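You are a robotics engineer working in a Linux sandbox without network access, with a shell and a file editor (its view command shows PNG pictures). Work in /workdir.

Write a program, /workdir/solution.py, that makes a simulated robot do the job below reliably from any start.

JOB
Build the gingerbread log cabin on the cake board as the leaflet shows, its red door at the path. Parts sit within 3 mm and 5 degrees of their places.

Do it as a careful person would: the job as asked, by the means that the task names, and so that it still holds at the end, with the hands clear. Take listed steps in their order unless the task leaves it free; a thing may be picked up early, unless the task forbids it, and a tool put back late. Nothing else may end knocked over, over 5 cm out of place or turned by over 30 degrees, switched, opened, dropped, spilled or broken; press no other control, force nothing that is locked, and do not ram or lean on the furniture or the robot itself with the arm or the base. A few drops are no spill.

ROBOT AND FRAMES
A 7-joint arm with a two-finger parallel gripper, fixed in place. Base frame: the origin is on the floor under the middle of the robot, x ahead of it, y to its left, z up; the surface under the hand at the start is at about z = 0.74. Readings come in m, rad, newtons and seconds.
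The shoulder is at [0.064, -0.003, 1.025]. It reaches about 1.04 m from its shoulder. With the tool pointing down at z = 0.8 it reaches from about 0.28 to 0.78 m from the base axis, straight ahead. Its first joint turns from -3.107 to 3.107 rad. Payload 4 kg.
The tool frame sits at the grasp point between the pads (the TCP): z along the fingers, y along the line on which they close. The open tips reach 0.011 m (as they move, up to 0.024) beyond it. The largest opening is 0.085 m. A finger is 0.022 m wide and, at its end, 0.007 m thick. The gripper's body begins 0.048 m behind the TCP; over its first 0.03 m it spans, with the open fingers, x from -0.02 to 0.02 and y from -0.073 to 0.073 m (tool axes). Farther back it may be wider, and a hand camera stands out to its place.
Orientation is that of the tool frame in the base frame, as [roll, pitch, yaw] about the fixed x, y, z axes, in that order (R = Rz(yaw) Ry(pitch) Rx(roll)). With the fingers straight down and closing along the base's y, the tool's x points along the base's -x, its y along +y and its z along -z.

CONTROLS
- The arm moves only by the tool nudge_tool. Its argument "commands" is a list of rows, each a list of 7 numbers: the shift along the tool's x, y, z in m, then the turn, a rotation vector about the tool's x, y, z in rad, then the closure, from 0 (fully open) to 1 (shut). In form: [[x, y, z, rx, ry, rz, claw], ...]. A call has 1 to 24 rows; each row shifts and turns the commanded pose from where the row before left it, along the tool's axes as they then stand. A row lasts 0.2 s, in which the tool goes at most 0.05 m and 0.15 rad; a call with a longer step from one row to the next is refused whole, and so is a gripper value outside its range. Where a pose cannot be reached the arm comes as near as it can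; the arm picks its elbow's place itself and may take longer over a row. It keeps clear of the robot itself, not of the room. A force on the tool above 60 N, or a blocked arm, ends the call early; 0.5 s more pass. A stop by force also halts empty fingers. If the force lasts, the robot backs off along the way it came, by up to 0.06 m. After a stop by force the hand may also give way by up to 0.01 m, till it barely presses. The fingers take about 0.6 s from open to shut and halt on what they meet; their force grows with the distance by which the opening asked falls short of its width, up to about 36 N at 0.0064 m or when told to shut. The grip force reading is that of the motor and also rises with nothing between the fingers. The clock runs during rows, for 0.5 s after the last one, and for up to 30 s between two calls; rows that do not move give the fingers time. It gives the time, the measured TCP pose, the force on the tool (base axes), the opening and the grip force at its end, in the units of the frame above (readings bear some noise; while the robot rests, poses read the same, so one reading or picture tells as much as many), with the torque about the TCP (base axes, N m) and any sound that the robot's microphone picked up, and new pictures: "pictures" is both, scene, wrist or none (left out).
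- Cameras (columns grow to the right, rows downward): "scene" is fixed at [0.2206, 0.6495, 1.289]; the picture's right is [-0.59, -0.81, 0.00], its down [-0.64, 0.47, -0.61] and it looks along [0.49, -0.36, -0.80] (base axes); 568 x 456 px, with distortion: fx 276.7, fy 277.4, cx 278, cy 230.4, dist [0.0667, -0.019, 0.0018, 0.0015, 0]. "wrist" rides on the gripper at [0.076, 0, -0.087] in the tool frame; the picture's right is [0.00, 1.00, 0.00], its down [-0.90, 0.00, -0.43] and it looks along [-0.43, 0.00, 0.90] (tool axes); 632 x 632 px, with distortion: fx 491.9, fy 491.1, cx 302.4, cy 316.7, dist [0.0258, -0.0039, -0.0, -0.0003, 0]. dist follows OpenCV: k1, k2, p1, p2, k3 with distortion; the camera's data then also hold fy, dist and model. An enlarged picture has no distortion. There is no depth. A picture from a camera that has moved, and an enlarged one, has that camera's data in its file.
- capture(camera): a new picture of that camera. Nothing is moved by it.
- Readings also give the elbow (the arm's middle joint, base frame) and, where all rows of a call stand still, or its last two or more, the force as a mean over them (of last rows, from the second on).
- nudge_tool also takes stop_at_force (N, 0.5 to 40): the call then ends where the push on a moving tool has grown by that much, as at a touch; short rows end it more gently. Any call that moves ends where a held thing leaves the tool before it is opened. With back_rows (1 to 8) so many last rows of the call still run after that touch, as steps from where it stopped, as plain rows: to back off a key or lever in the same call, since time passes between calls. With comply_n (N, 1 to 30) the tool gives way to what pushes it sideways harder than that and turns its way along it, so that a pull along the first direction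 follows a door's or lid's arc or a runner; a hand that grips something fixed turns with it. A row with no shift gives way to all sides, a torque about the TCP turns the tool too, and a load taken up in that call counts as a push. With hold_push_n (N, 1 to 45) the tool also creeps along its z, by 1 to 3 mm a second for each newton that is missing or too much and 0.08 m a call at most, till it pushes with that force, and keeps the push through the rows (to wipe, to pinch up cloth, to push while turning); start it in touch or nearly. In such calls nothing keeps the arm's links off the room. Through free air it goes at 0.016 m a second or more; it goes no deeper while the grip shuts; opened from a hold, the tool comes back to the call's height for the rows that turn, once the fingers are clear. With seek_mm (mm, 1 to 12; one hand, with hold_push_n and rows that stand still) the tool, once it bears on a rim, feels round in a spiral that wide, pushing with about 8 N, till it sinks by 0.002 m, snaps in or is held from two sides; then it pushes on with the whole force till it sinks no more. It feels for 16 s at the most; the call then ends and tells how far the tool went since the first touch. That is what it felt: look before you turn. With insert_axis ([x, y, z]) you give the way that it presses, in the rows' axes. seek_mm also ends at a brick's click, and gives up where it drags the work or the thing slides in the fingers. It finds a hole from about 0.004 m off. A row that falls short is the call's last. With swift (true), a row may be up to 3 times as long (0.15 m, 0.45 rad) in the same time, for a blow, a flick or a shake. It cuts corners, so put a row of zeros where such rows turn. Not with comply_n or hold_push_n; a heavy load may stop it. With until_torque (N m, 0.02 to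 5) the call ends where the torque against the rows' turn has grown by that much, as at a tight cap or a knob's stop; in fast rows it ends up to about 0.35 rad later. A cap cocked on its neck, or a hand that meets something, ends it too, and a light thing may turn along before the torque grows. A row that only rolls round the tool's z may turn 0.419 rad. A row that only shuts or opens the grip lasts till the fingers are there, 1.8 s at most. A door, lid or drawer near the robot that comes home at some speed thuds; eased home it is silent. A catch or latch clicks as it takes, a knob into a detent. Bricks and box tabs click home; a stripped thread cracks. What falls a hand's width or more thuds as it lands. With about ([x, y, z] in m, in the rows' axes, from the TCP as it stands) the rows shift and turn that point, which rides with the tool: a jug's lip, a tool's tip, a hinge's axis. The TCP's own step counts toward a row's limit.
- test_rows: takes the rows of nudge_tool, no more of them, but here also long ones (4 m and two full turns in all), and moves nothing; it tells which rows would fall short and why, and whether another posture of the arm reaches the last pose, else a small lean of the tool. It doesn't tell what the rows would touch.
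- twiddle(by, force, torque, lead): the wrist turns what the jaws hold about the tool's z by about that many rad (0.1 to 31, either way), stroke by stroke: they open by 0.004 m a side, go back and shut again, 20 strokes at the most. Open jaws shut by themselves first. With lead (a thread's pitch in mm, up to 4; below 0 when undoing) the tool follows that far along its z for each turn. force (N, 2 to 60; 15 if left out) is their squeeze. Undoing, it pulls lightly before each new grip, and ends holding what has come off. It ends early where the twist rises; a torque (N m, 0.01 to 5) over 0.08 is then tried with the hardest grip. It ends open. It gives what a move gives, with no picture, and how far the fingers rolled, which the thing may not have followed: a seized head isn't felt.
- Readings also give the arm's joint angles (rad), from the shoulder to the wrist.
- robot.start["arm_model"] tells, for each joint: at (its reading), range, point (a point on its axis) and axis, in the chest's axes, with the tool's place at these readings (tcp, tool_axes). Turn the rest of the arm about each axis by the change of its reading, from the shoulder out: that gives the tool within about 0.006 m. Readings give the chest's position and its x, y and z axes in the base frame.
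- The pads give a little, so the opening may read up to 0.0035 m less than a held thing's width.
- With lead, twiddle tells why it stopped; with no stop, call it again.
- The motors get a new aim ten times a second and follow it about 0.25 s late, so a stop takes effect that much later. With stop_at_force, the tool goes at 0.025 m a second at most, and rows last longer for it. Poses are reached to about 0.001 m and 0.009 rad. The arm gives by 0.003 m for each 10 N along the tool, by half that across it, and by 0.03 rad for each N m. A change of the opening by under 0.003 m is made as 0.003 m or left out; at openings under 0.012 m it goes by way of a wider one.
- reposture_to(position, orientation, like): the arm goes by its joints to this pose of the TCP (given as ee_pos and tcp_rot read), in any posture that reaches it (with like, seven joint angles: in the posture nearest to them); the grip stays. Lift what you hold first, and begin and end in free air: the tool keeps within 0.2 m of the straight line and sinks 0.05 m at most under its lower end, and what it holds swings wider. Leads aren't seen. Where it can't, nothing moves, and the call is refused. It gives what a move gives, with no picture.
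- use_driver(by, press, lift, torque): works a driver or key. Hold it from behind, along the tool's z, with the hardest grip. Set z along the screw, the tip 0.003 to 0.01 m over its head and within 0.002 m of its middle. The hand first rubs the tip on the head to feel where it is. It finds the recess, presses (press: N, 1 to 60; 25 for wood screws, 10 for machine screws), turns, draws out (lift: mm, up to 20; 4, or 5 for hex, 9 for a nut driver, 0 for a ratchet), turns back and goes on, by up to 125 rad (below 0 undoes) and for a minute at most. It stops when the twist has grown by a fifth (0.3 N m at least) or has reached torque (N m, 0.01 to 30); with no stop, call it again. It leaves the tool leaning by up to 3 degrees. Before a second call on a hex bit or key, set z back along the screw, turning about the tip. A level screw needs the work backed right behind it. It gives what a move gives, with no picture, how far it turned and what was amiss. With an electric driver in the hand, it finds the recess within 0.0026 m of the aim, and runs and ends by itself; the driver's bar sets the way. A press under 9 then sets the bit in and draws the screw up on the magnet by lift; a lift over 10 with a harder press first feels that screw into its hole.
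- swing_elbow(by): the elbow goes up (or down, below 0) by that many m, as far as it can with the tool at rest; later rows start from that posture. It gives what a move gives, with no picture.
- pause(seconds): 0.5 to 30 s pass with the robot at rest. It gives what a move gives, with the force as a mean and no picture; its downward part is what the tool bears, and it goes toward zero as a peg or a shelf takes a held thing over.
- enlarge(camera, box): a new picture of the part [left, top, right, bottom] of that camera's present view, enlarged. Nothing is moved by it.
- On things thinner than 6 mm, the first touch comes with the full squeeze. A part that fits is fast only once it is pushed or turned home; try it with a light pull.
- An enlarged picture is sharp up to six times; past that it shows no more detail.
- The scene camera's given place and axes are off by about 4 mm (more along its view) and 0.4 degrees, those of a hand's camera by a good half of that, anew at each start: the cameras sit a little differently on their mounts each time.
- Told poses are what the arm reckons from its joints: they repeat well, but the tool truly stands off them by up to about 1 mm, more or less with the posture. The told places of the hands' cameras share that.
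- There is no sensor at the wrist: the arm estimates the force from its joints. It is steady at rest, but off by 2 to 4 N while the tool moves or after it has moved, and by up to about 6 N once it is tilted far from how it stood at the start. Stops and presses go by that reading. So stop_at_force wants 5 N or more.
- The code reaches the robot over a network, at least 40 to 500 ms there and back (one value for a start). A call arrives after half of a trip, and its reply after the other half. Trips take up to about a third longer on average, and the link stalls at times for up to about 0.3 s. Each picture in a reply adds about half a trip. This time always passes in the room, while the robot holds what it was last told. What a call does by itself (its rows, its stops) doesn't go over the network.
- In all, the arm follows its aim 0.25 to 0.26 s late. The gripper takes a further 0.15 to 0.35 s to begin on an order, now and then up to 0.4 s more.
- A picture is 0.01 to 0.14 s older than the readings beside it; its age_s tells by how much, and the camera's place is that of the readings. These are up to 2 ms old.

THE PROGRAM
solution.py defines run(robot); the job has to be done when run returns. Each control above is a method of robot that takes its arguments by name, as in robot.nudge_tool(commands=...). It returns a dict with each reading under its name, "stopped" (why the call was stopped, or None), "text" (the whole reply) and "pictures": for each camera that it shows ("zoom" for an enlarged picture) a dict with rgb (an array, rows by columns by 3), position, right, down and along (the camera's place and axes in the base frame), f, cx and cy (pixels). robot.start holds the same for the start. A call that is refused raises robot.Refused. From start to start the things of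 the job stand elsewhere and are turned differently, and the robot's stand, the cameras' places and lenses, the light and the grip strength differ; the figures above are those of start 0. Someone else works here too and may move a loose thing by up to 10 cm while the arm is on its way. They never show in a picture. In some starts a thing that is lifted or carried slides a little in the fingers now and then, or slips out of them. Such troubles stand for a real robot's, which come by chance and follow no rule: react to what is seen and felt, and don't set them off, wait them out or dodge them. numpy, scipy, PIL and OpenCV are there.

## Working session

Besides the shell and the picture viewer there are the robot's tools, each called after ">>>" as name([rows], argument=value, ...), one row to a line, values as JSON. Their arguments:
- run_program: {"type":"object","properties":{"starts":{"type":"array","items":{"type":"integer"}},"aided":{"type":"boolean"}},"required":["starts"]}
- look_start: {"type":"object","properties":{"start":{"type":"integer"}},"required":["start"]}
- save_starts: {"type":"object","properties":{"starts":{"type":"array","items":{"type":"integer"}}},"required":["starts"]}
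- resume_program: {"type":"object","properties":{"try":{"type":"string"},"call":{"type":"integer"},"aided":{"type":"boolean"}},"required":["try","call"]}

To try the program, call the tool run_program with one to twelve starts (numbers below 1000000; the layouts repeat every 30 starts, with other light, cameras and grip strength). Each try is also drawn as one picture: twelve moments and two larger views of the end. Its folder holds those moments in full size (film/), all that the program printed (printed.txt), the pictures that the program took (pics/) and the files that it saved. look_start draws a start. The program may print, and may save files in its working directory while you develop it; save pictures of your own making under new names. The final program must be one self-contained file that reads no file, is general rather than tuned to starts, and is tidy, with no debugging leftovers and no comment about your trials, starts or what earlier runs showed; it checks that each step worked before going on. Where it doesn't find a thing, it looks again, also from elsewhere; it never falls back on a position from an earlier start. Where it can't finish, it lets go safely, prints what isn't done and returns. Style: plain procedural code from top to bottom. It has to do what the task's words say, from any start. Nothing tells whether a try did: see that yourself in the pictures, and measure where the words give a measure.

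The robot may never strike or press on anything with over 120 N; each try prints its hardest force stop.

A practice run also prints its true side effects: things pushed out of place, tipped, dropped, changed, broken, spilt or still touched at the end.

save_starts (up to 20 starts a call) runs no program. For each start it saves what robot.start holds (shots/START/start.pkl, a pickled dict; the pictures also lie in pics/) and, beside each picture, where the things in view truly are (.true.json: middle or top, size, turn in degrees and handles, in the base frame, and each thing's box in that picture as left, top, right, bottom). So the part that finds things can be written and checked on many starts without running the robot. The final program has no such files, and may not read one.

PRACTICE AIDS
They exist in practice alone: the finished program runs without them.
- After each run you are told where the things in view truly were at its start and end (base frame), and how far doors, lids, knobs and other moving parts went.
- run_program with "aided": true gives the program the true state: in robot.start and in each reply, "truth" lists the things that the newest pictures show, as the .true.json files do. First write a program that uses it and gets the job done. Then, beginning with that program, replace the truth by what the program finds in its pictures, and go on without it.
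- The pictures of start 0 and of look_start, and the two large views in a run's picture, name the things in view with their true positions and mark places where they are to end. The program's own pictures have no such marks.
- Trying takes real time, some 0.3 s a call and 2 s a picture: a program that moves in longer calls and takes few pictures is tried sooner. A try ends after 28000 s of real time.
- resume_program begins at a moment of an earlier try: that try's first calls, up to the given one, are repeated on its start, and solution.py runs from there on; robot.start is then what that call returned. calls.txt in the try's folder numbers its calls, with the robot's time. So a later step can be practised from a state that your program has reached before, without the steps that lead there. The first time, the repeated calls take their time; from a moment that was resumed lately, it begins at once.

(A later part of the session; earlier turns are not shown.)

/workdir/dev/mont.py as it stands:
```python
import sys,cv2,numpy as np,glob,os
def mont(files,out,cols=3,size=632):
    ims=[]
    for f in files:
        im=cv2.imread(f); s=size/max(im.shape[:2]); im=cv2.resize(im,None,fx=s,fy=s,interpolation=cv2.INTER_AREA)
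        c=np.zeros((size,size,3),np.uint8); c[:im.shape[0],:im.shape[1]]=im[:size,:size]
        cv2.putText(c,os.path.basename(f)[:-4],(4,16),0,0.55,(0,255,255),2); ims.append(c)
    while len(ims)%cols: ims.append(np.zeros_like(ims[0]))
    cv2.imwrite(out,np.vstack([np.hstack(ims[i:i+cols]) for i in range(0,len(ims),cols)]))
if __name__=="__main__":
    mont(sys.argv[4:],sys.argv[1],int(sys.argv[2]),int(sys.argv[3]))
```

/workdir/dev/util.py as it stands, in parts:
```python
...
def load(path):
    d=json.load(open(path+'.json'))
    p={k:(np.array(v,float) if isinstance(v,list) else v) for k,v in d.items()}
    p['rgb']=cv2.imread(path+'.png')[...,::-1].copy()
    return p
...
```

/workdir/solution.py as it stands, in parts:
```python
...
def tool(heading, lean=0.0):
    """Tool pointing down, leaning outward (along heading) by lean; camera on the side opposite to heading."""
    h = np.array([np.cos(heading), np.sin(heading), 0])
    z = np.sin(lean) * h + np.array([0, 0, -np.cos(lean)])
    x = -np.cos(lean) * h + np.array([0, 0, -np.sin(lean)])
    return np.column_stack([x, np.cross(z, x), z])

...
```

View /workdir/dev/m_scene.png

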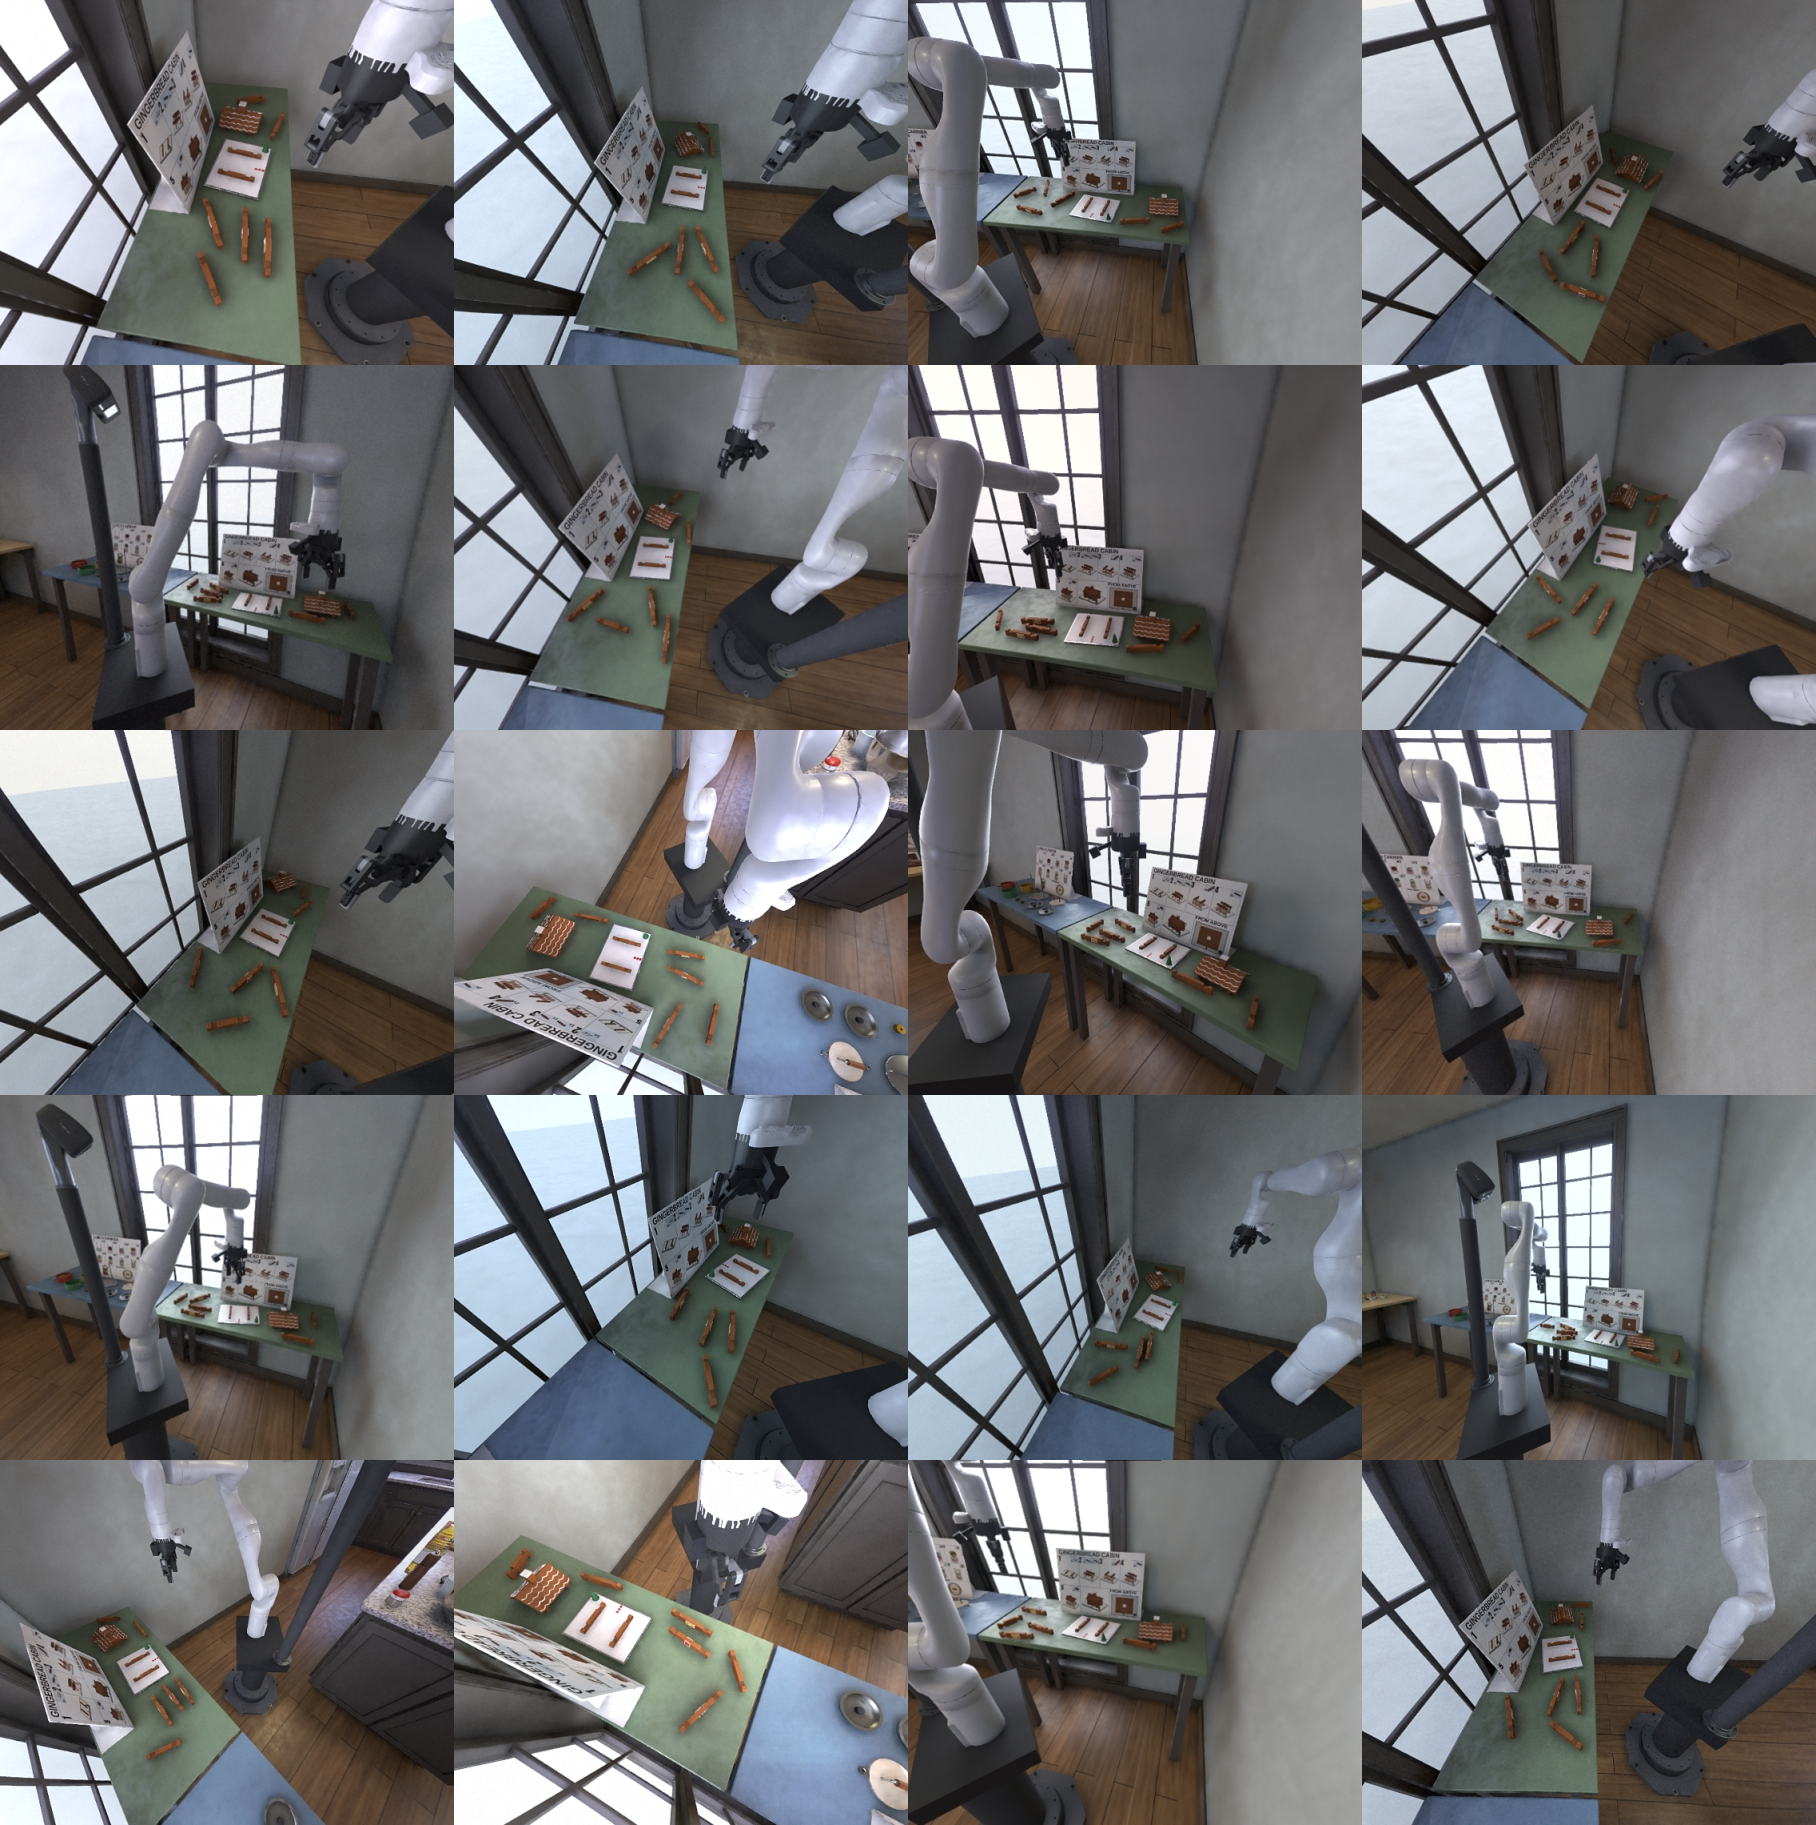

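```bash
cd /workdir; cat > dev/lay.py <<'E'
import json,pickle,numpy as np
for s in range(20):
    th={}
    for c in ('scene','wrist'):
        for t in json.load(open(f'shots/{s}/pics/000_{c}.true.json'))['things']:
            th[(t['name'],tuple(t['centre']))]=t
    st=pickle.load(open(f'shots/{s}/start.pkl','rb'))
    print(s,np.round(st['ee_pos'],2),np.round(st['tcp_rot'],2),np.round(st['joint angles'],2))
    print('   ','; '.join(f"{t['name']} {t['centre'][0]:.2f},{t['centre'][1]:.2f} {t['yaw']:.0f}" for t in sorted(th.values(),key=lambda t:t['name'])))
print(st.keys()); print(st['arm_model']); print(st['text'])
E
python3 dev/lay.py; python3 dev/mont.py dev/a.png 2 632 runs/005_start0/pics/00{2,4,5,7}_wrist.png
```

```text
0 [0.33 0.34 1.02] [-3.14  0.    3.14] [ 0.88  0.32  0.    1.55 -0.    1.28  2.26]
    cabin leaflet 0.71,0.43 -45; cabin roof 0.74,0.17 37; cake board 0.57,0.31 -55; door log 0.38,0.45 -41; long log 0.64,0.08 119; short log 0.35,0.59 -12; short log 0.83,0.05 64; window log 0.33,0.43 -45; window log 0.46,0.50 161
1 [0.28 0.33 1.05] [ 3.14  0.   -3.14] [ 0.94  0.22 -0.07  1.6   0.02  1.32  2.14]
    cabin roof 0.72,0.17 -22; cake board 0.53,0.35 -50; door log 0.34,0.53 -47; long log 0.65,0.08 138; short log 0.20,0.57 6; short log 0.79,0.00 -10; window log 0.29,0.47 -20; window log 0.38,0.62 87
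2 [0.46 0.29 1.04] [3.14 0.   3.14] [ 0.51  0.46 -0.19  1.28  0.09  1.4   2.44]
    cabin leaflet 0.68,0.40 -45; cabin roof 0.84,0.03 137; cake board 0.56,0.24 -52; door log 0.45,0.41 -168; long log 0.66,0.04 -33; short log 0.31,0.59 1; short log 0.77,-0.10 165; window log 0.28,0.42 -56; window log 0.42,0.56 -116
3 [0.46 0.02 1.07] [3.14 0.   3.14] [-0.8   0.72 -1.64  1.51  0.72  1.66  2.36]
    cabin roof 0.84,0.09 139; cake board 0.70,0.28 -44; door log 0.38,0.46 -122; long log 0.75,0.02 121; short log 0.49,0.55 -163; short log 0.96,0.14 -9; window log 0.48,0.39 -23; window log 0.57,0.45 -48
4 [ 0.51 -0.18  1.04] [-3.14  0.   -3.14] [-0.01  0.48  0.62  1.34 -0.27  1.41 -2.52]
    cabin roof 0.81,0.08 -38; cake board 0.56,0.22 -40; door log 0.38,0.39 -56; long log 0.69,0.04 132; short log 0.32,0.54 -133; short log 0.91,0.03 54; window log 0.34,0.33 -30; window log 0.44,0.43 114
5 [ 0.46 -0.03  1.05] [-3.14  0.    3.14] [ 2.12 -0.76  1.43  1.62  0.75  1.63  2.45]
    cabin roof 0.68,0.14 21; cake board 0.50,0.30 -40; door log 0.32,0.42 -24; long log 0.52,0.09 -35; short log 0.33,0.56 -143; short log 0.77,-0.00 112; window log 0.20,0.43 140; window log 0.46,0.61 105
6 [0.42 0.29 1.03] [3.14 0.   3.14] [ 0.53  0.39 -0.23  1.43  0.09  1.34  2.38]
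    cabin leaflet 0.63,0.37 -44; cabin roof 0.72,0.08 -46; cake board 0.53,0.21 -41; door log 0.34,0.33 -50; long log 0.63,0.01 148; short log 0.20,0.50 -103; short log 0.84,-0.03 10; window log 0.27,0.35 -48; window log 0.34,0.40 -38
7 [0.4  0.23 0.99] [ 3.14 -0.    3.14] [ 0.24  0.33 -0.46  1.69  0.15  1.16  2.4 ]
    cabin leaflet 0.75,0.39 -45; cabin roof 0.93,0.09 141; cake board 0.65,0.23 151; door log 0.46,0.43 -54; long log 0.77,-0.01 -44; short log 0.40,0.59 105; short log 0.88,-0.08 -96; window log 0.38,0.38 -46; window log 0.53,0.55 29
8 [0.42 0.16 1.07] [3.14 0.   3.14] [-0.21  0.29 -0.81  1.53  0.21  1.41  2.52]
    cabin leaflet 0.75,0.32 -45; cabin roof 0.94,0.01 106; cake board 0.63,0.20 -47; door log 0.45,0.36 117; long log 0.72,-0.01 -63; short log 0.34,0.46 87; short log 0.84,-0.09 139; window log 0.39,0.28 -11; window log 0.53,0.52 162
9 [0.22 0.41 1.01] [-3.14  0.    3.14] [1.2  0.35 0.   1.55 0.   1.24 1.94]
    cabin roof 0.74,0.09 -133; cake board 0.53,0.28 -132; door log 0.34,0.46 -50; long log 0.59,0.08 -38; short log 0.33,0.63 -136; short log 0.76,-0.05 -150; window log 0.30,0.39 144; window log 0.46,0.56 -153
10 [0.44 0.14 1.08] [3.14 0.   3.14] [-0.41  0.41 -1.13  1.47  0.38  1.49  2.42]
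    cabin roof 0.77,0.14 -49; cake board 0.58,0.33 -44; door log 0.39,0.44 -40; long log 0.65,0.11 135; short log 0.31,0.55 51; short log 0.79,-0.02 52; window log 0.32,0.41 -30; window log 0.45,0.54 -52
11 [0.32 0.34 1.05] [3.14 0.   3.14] [ 0.89  0.3  -0.04  1.48  0.01  1.36  2.21]
    cabin leaflet 0.63,0.37 -45; cabin roof 0.68,0.03 -39; cake board 0.49,0.22 -62; door log 0.32,0.39 130; long log 0.64,-0.08 148; short log 0.29,0.52 72; short log 0.89,0.00 21; window log 0.26,0.34 118; window log 0.37,0.45 -82
12 [0.45 0.09 1.05] [3.14 0.   3.14] [-0.55  0.43 -1.14  1.55  0.39  1.42  2.53]
    cabin leaflet 0.73,0.32 -42; cabin roof 0.73,0.07 -34; cake board 0.57,0.22 -31; door log 0.39,0.36 -44; long log 0.71,-0.07 135; short log 0.32,0.51 31; short log 0.89,0.01 -130; window log 0.33,0.33 -46; window log 0.43,0.47 -170
13 [0.43 0.27 1.08] [3.14 0.   3.14] [ 0.53  0.36 -0.17  1.31  0.06  1.48  2.45]
    cabin leaflet 0.69,0.31 -45; cabin roof 0.80,-0.01 -36; cake board 0.57,0.13 122; door log 0.36,0.33 -38; long log 0.71,-0.08 -29; short log 0.21,0.38 -9; short log 0.95,0.04 177; window log 0.33,0.26 -26; window log 0.47,0.40 143
14 [ 0.5  -0.22  1.02] [ 3.14  0.   -3.14] [-0.07  0.49  0.63  1.37 -0.29  1.37 -2.44]
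    cabin roof 0.77,0.04 168; cake board 0.58,0.19 -60; door log 0.42,0.34 -45; long log 0.76,-0.13 144; short log 0.40,0.56 91; short log 0.89,-0.08 33; window log 0.42,0.39 -45; window log 0.50,0.49 -127
15 [0.24 0.39 1.07] [ 3.14  0.   -3.14] [ 1.12  0.29 -0.04  1.43  0.01  1.42  1.98]
    cabin roof 0.76,0.13 140; cake board 0.61,0.28 -50; door log 0.41,0.44 -33; long log 0.69,0.02 -54; short log 0.31,0.60 -43; short log 0.85,-0.04 32; window log 0.37,0.38 -19; window log 0.44,0.52 116
16 [ 0.46 -0.03  1.06] [3.14 0.   3.14] [ 2.14 -0.76  1.42  1.6   0.76  1.65  2.44]
    cabin roof 0.83,0.09 -38; cake board 0.61,0.25 -48; door log 0.44,0.39 -43; long log 0.70,0.01 -46; short log 0.42,0.57 26; short log 0.90,-0.06 -164; window log 0.40,0.36 -49; window log 0.47,0.45 -45
17 [0.26 0.43 0.98] [ 3.14  0.   -3.14] [1.14 0.45 0.   1.48 0.   1.21 2.  ]
    cabin leaflet 0.65,0.43 -44; cabin roof 0.69,0.13 46; cake board 0.51,0.32 -45; door log 0.30,0.45 -56; long log 0.50,0.16 -37; short log 0.20,0.58 -97; short log 0.75,0.00 -121; window log 0.27,0.40 -53; window log 0.33,0.64 23
18 [0.23 0.4  1.04] [3.14 0.   3.14] [ 1.14  0.31 -0.02  1.5   0.    1.33  1.98]
    cabin leaflet 0.62,0.45 -43; cabin roof 0.73,0.13 -39; cake board 0.50,0.31 -52; door log 0.30,0.43 122; long log 0.62,0.10 130; short log 0.19,0.56 -157; short log 0.84,0.07 -134; window log 0.20,0.42 -36; window log 0.31,0.61 -50
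19 [0.54 0.05 1.  ] [ 3.14  0.   -3.14] [-0.43  0.62 -0.94  1.41  0.5   1.36  2.62]
    cabin roof 0.76,0.16 -33; cake board 0.53,0.34 -32; door log 0.36,0.49 -56; long log 0.64,0.11 -43; short log 0.24,0.55 11; short log 0.78,-0.01 50; window log 0.32,0.43 142; window log 0.41,0.64 160
dict_keys(['stopped', 'text', 'time_s', 'ee_pos', 'tcp_rot', 'contact_force', 'moment', 'grip_width', 'finger_force', 'joint angles', 'elbow', 'chest position', 'chest axes', 'pictures', 'arm_model'])
{'at': [-0.43214, 0.6257, -0.93934, 1.40883, 0.50527, 1.35909, 2.62166], 'range': [[-3.05433, 3.05433], [-2.19911, 2.19911], [-3.05433, 3.05433], [0.03491, 2.53073], [-3.05433, 3.05433], [-2.04204, 2.04204], [-3.05433, 3.05433]], 'point': [[0.06, 0.0, -0.1284], [0.0577, -0.0049, 0.0], [0.167, -0.0623, 0.1705], [0.2766, -0.1087, 0.3441], [0.4512, -0.0022, 0.3032], [0.541, 0.0494, 0.2809], [0.5409, 0.0495, 0.1135]], 'axis': [[0.0, 0.0, 1.0], [0.4188, 0.9081, 0.0], [-0.5318, 0.2453, -0.8106], [-0.3469, 0.81, 0.4727], [-0.8482, -0.4861, 0.2104], [-0.4973, 0.8676, -0.0005], [0.0, 0.0005, 1.0]], 'slides': [False, False, False, False, False, False, False], 'tcp': [0.5409, 0.0494, -0.0286], 'tool_axes': [[-1.0, -0.0005, 0.0], [-0.0005, 1.0, -0.0005], [0.0, -0.0005, -1.0]]}
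time_s: 0.0
ee_pos: [0.5409, 0.0496, 0.9963]
tcp_rot: [3.141, 0.0, -3.141]
contact_force: [0.0, 0.0, 0.0]
moment: [0.0, 0.0, 0.0]
grip_width: 0.0851
finger_force: 0.2
joint angles: [-0.433, 0.625, -0.939, 1.408, 0.504, 1.36, 2.621]
elbow: [0.2769, -0.1091, 1.369]
chest position: [-0.0, 0.0001, 1.025]
chest axes: [[1.0, 0.0002, 0.0], [-0.0002, 1.0, 0.0], [0.0, 0.0, 1.0]]
```

View /workdir/dev/a.png

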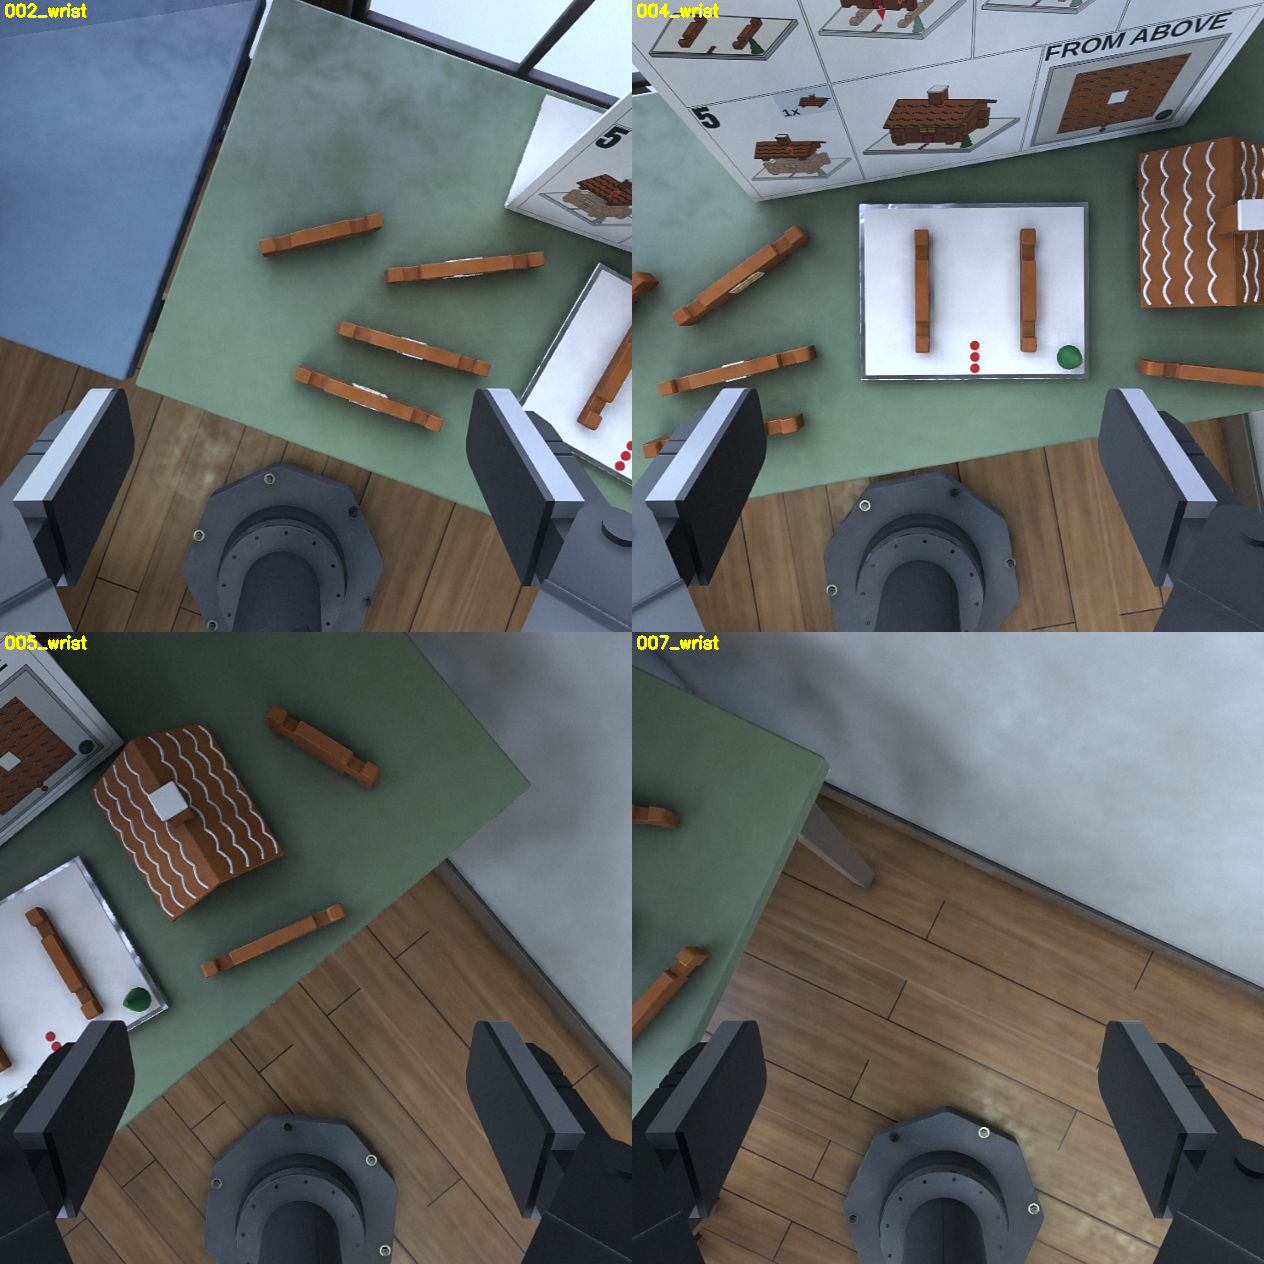

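```bash
cd /workdir; mkdir -p dev/src; cat > dev/src/a_head.py <<'E'
"""Builds the gingerbread log cabin on the cake board, by the wrist camera and by touch.

Poses are 4 x 4 matrices in the base frame. A shape is a list of convex solids, each an array of corners.
"""
import itertools
import types

import cv2
import numpy as np
from numpy.linalg import inv, norm
from scipy.spatial import ConvexHull
from scipy.spatial.transform import Rotation

MM = 0.001
DEG = np.pi / 180
UP = np.array([0.0, 0.0, 1.0])


# ---------------------------------------------------------------- geometry

def frame(xyz=(0, 0, 0), turn=(0, 0, 0)):
    """The pose with this position and rotation vector."""
    pose = np.eye(4)
    pose[:3, :3] = cv2.Rodrigues(np.array(turn, float))[0]
    pose[:3, 3] = xyz
    return pose


def level(x, y, z, yaw):
    return frame((x, y, z), (0, 0, yaw))


def turn_of(pose):
    return Rotation.from_matrix(pose[:3, :3]).as_rotvec()


def yaw_of(pose):
    return np.arctan2(pose[1, 0], pose[0, 0])


def wrapped(angle):
    return (angle + np.pi) % (2 * np.pi) - np.pi


def heading(angle):
    return np.array([np.cos(angle), np.sin(angle), 0.0])


def moved(pose, points):
    return np.asarray(points) @ pose[:3, :3].T + pose[:3, 3]


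def placed(pose, shape):
    return [moved(pose, solid) for solid in shape]


def box(xs, ys, zs):
    """Corners of a box whose limits are given in mm."""
    return MM * np.array(list(itertools.product(xs, ys, zs)), float)


def prism(xs, section):
    """Corners of a (y, z) section drawn out along x, all given in mm."""
    return MM * np.array([(x, y, z) for x in xs for y, z in section], float)


def rod(x, y, radius, zs):
    """Corners of an upright round rod given in mm."""
    return MM * np.array([(x + radius * np.cos(a), y + radius * np.sin(a), z)
                          for a in np.arange(8) * np.pi / 4 for z in zs])


E
cat > dev/src/c_arm.py <<'E'
# ---------------------------------------------------------------- the arm

SHOULDER = np.array([0.06, 0.0, 1.025])
UPPER_ARM, FOREARM, WRIST_TO_TCP = 0.4208, 0.3144, 0.3095
FULL_STRETCH = 0.727
FULL_OPENING = 0.0853
DOWNWARD = np.diag([1.0, -1.0, -1.0, 1.0])


def posture(pose):
    """Joint angles of the elbow-up posture for a tool pose, and the distance from shoulder to wrist."""
    wrist = pose[:3, 3] - WRIST_TO_TCP * pose[:3, 2] - SHOULDER
    stretch = norm(wrist)
    d = np.clip(stretch, 0.2, UPPER_ARM + FOREARM - 1e-4)
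    base = np.arctan2(wrist[1], wrist[0])
    elbow = np.pi - np.arccos((UPPER_ARM ** 2 + FOREARM ** 2 - d ** 2) / (2 * UPPER_ARM * FOREARM))
    shoulder = np.arccos(wrist[2] / stretch) - np.arccos((UPPER_ARM ** 2 + d ** 2 - FOREARM ** 2) / (2 * UPPER_ARM * d))
    m = (inv(frame(turn=(0, 0, base)) @ frame(turn=(0, shoulder + elbow, 0))) @ pose)[:3, :3]
    hand = [-np.arctan2(m[1, 2], m[0, 2]), np.arccos(np.clip(m[2, 2], -1, 1)), np.arctan2(m[2, 1], m[2, 0])]
    return np.array([base, shoulder, 0, elbow, *hand]), stretch


def strain(pose):
    """How near a pose takes the arm to its limits: 0 when at ease, over 1 when out of reach."""
    joints, stretch = posture(pose)
    return max(0, (stretch - FULL_STRETCH + 0.04) / 0.04, (0.40 - stretch) / 0.1, (abs(joints[4]) - 1.4) / 0.6,
               (0.55 - joints[5]) / 0.3, (joints[5] - 1.75) / 0.23, (abs(joints[6]) - 2.1) / 0.7)


def drawn_in(pose, by=0.0):
    """The pose shifted toward the robot by so much, or by as much more as brings it within reach."""
    wrist = pose[:3, 3] - WRIST_TO_TCP * pose[:3, 2] - SHOULDER
    radius = norm(wrist[:2])
    limit = np.sqrt(max((FULL_STRETCH - 0.002) ** 2 - wrist[2] ** 2, 0.01))
    return frame(-max(by, radius - limit) * np.array([*wrist[:2], 0]) / radius) @ pose


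def glide(start, goal, step=0.03):
    """One pose per row from start to goal. The hand spins the way round that its last joint allows."""
    ends = []
    for pose in (start, goal):
        q = Rotation.from_matrix((pose @ DOWNWARD)[:3, :3]).as_quat()
        bearing = posture(pose)[0][0]
        spin = bearing + wrapped(2 * np.arctan2(q[2], q[3]) - bearing)
        ends.append(np.array([*pose[:3, 3], spin, *turn_of(frame(turn=(0, 0, -spin)) @ pose @ DOWNWARD)]))
    change = ends[1] - ends[0]
    count = int(np.ceil(max(norm(change[:3]) / step, (abs(change[3]) + norm(change[4:])) / 0.13, 1e-6)))
    return [level(*p[:4]) @ frame(turn=p[4:]) @ DOWNWARD for p in np.linspace(*ends, count + 1)[1:]]


def tool_pose(reading):
    return frame(reading["ee_pos"], Rotation.from_euler("xyz", reading["tcp_rot"]).as_rotvec())


def follow(job, poses, picture=False, **options):
    """Runs the tool through the poses, one per row. Returns why it stopped early, or None."""
    poses = list(poses) + [poses[-1]] * (2 if picture else 0)
    claw = float(np.clip(1 - job.opening / FULL_OPENING, 0, 1))
    for first in range(0, len(poses), 24):
        batch = poses[first:first + 24]
        steps = [inv(a) @ b for a, b in zip([job.aim] + batch, batch)]
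        rows = [[float(v) for v in (*s[:3, 3], *turn_of(s), claw)] for s in steps]
        wanted = "wrist" if picture and first + 24 >= len(poses) else "none"
        job.reading = job.robot.nudge_tool(commands=rows, pictures=wanted, **options)
        job.tool = tool_pose(job.reading)
        miss = inv(batch[-1]) @ job.tool
        if job.reading["stopped"] or norm(miss[:3, 3]) > 0.008 or norm(turn_of(miss)) > 0.05:
            job.aim = job.tool
            return job.reading["stopped"] or "the arm fell short"
        # The commanded pose cannot be read back: it is tracked, and drawn gently toward the measured one.
        job.aim = batch[-1] @ frame(0.3 * miss[:3, 3], 0.3 * turn_of(miss))
    return None


def reposture(job, goal):
    """Goes to a pose in free air by the joints, ending elbow-up with the wrist unwound."""
    job.reading = job.robot.reposture_to(position=goal[:3, 3].tolist(), like=posture(goal)[0].tolist(),
                                         orientation=Rotation.from_matrix(goal[:3, :3]).as_euler("xyz").tolist())
    job.aim = job.tool = tool_pose(job.reading)


CAMERA = frame((0.076, 0, -0.087), (0, -25.4 * DEG, 0)) @ frame(turn=(0, 0, np.pi / 2))


def viewpoint(target, eye, spin):
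    """The tool pose that has the camera at eye, the target clear above the fingers, and this heading."""
    ray = (target - eye) / norm(target - eye)
    axis = np.cross(-UP, ray)
    lean = frame(turn=axis * np.arccos(np.clip(-ray[2], -1, 1)) / max(norm(axis), 1e-9))
    pose = lean @ frame(turn=(0, 0, spin)) @ frame(turn=(0, -21 * DEG, 0)) @ DOWNWARD
    pose[:3, 3] = eye - pose[:3, :3] @ CAMERA[:3, 3]
    return pose


def overhead(target, height):
    """A pose that looks down on the target, from as nearly above it as the arm can reach."""
    bearing = np.arctan2(target[1], target[0] - SHOULDER[0])
    poses = [viewpoint(target, target + height * UP - back * heading(bearing), bearing)
             for back in np.arange(0, 0.5, 0.02)]
    return next((pose for pose in poses if strain(pose) < 0.8), poses[-1])


E
cat > dev/collect.py <<'E'
def run(robot):
    import time
    job = types.SimpleNamespace(robot=robot, reading=robot.start, opening=FULL_OPENING)
    job.aim = job.tool = tool_pose(robot.start)
    def rep(tag, goal, t0):
        print(tag, np.round(job.tool[:3,3]-goal[:3,3],4), np.round(job.reading["joint angles"],2), np.round(posture(goal)[0],2), round(strain(goal),2), job.reading["stopped"], job.reading["time_s"], round(time.time()-t0,1))
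    t0=time.time()
    g = frame((0,0,1.16-job.aim[2,3])) @ job.aim
    g = drawn_in(g, 0.05)
    poses=[frame(p)@job.aim for p in np.linspace([0,0,0], g[:3,3]-job.aim[:3,3], 7)[1:]]
    print(follow(job, poses)); rep("rise", g, t0)
    g = overhead(0.64*heading(42*DEG)+0.74*UP, 0.58)
    try:
        reposture(job, g); rep("reposture", g, t0)
    except robot.Refused as e:
        print("REFUSED", e); return
    follow(job, [g], True); rep("v0", g, t0)
    th = list(job.reading["truth"])
    g = overhead(0.66*heading(15*DEG)+0.74*UP, 0.58)
    follow(job, glide(job.aim, g), True); rep("v1", g, t0)
    th += job.reading["truth"]
    b = np.array([t for t in th if t["name"]=="cabin leaflet"][0]["centre"]); b[2]=0.74
    for s in (0.3, -0.38):
        g = overhead(b + s*heading(-45*DEG) - 0.14*heading(45*DEG), 0.55)
        follow(job, glide(job.aim, g), True); rep("v", g, t0)
E
cat dev/src/a_head.py dev/src/c_arm.py dev/collect.py > solution.py
python3 - <<'E'
import sys; sys.path.insert(0,'/workdir')
from solution import *
import pickle
for s in (0,9,17):
    st=pickle.load(open(f'/workdir/shots/{s}/start.pkl','rb'))
    print(st['joint angles'], np.round(posture(tool_pose(st))[0],3))
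    p=st['pictures']['wrist']; T=tool_pose(st)@CAMERA
    print(np.round(T[:3],3), p['right'],p['down'],p['along'],p['position'])
for g in (overhead(0.64*heading(42*DEG)+0.74*UP, 0.58),overhead(np.array([.9,0,.74]), 0.55)):
    print(np.round(g,3), posture(g), strain(g), np.round(g@CAMERA,3))
E
```

```text
[0.883, 0.316, 0.0, 1.548, -0.002, 1.276, 2.258] [0.888 0.317 0.    1.548 0.    1.277 2.253]
[[ 1.000e-03  9.030e-01  4.290e-01  2.570e-01]
 [ 1.000e+00 -0.000e+00 -1.000e-03  3.350e-01]
 [-1.000e-03  4.290e-01 -9.030e-01  1.111e+00]] [-0.001   1.      0.0011] [9.034e-01 4.000e-04 4.288e-01] [ 0.4288  0.0014 -0.9034] [0.2561 0.3347 1.1122]
[1.201, 0.353, 0.0, 1.55, 0.0, 1.241, 1.941] [1.204e+00 3.540e-01 0.000e+00 1.549e+00 1.000e-03 1.240e+00 1.937e+00]
[[ 1.000e-03  9.030e-01  4.290e-01  1.430e-01]
 [ 1.000e+00  0.000e+00 -2.000e-03  4.130e-01]
 [-2.000e-03  4.290e-01 -9.030e-01  1.095e+00]] [-0.0015  1.     -0.    ] [0.9027 0.0014 0.4303] [ 4.303e-01  6.000e-04 -9.027e-01] [0.1441 0.4134 1.0954]
[1.138, 0.45, 0.0, 1.48, 0.0, 1.211, 2.005] [ 1.14   0.451  0.     1.48  -0.     1.21   2.001]
[[ 0.00e+00  9.03e-01  4.29e-01  1.83e-01]
 [ 1.00e+00 -1.00e-03  0.00e+00  4.34e-01]
 [ 1.00e-03  4.29e-01 -9.03e-01  1.07e+00]] [-1.1e-03  1.0e+00 -2.0e-04] [0.9028 0.001  0.43  ] [ 4.300e-01  3.000e-04 -9.028e-01] [0.1829 0.4345 1.0708]
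[[ 0.65   0.718  0.25   0.448]
 [ 0.67  -0.696  0.257  0.4  ]
 [ 0.358  0.    -0.934  1.212]
 [ 0.     0.     0.     1.   ]] (array([ 8.00365116e-01,  3.43812194e-01,  0.00000000e+00,  9.71963055e-01,
       -4.99862503e-17,  1.45929826e+00, -3.89381679e-17]), np.float64(0.6519731292486994)) 0 [[ 0.718 -0.694 -0.053  0.476]
 [-0.696 -0.715 -0.055  0.428]
 [-0.     0.077 -0.997  1.32 ]
 [ 0.     0.     0.     1.   ]]
[[ 0.854  0.     0.52   0.78 ]
 [ 0.    -1.     0.     0.   ]
 [ 0.52   0.    -0.854  1.176]
 [ 0.     0.     0.     1.   ]] (array([ 0.        ,  0.65340346,  0.        ,  0.65519085, -0.        ,
        1.2866257 ,  0.        ]), np.float64(0.6969425762581165)) 0.24856440645291325 [[ 0.    -0.995  0.103  0.8  ]
 [-1.    -0.     0.     0.   ]
 [ 0.    -0.103 -0.995  1.29 ]
 [ 0.     0.     0.     1.   ]]
```

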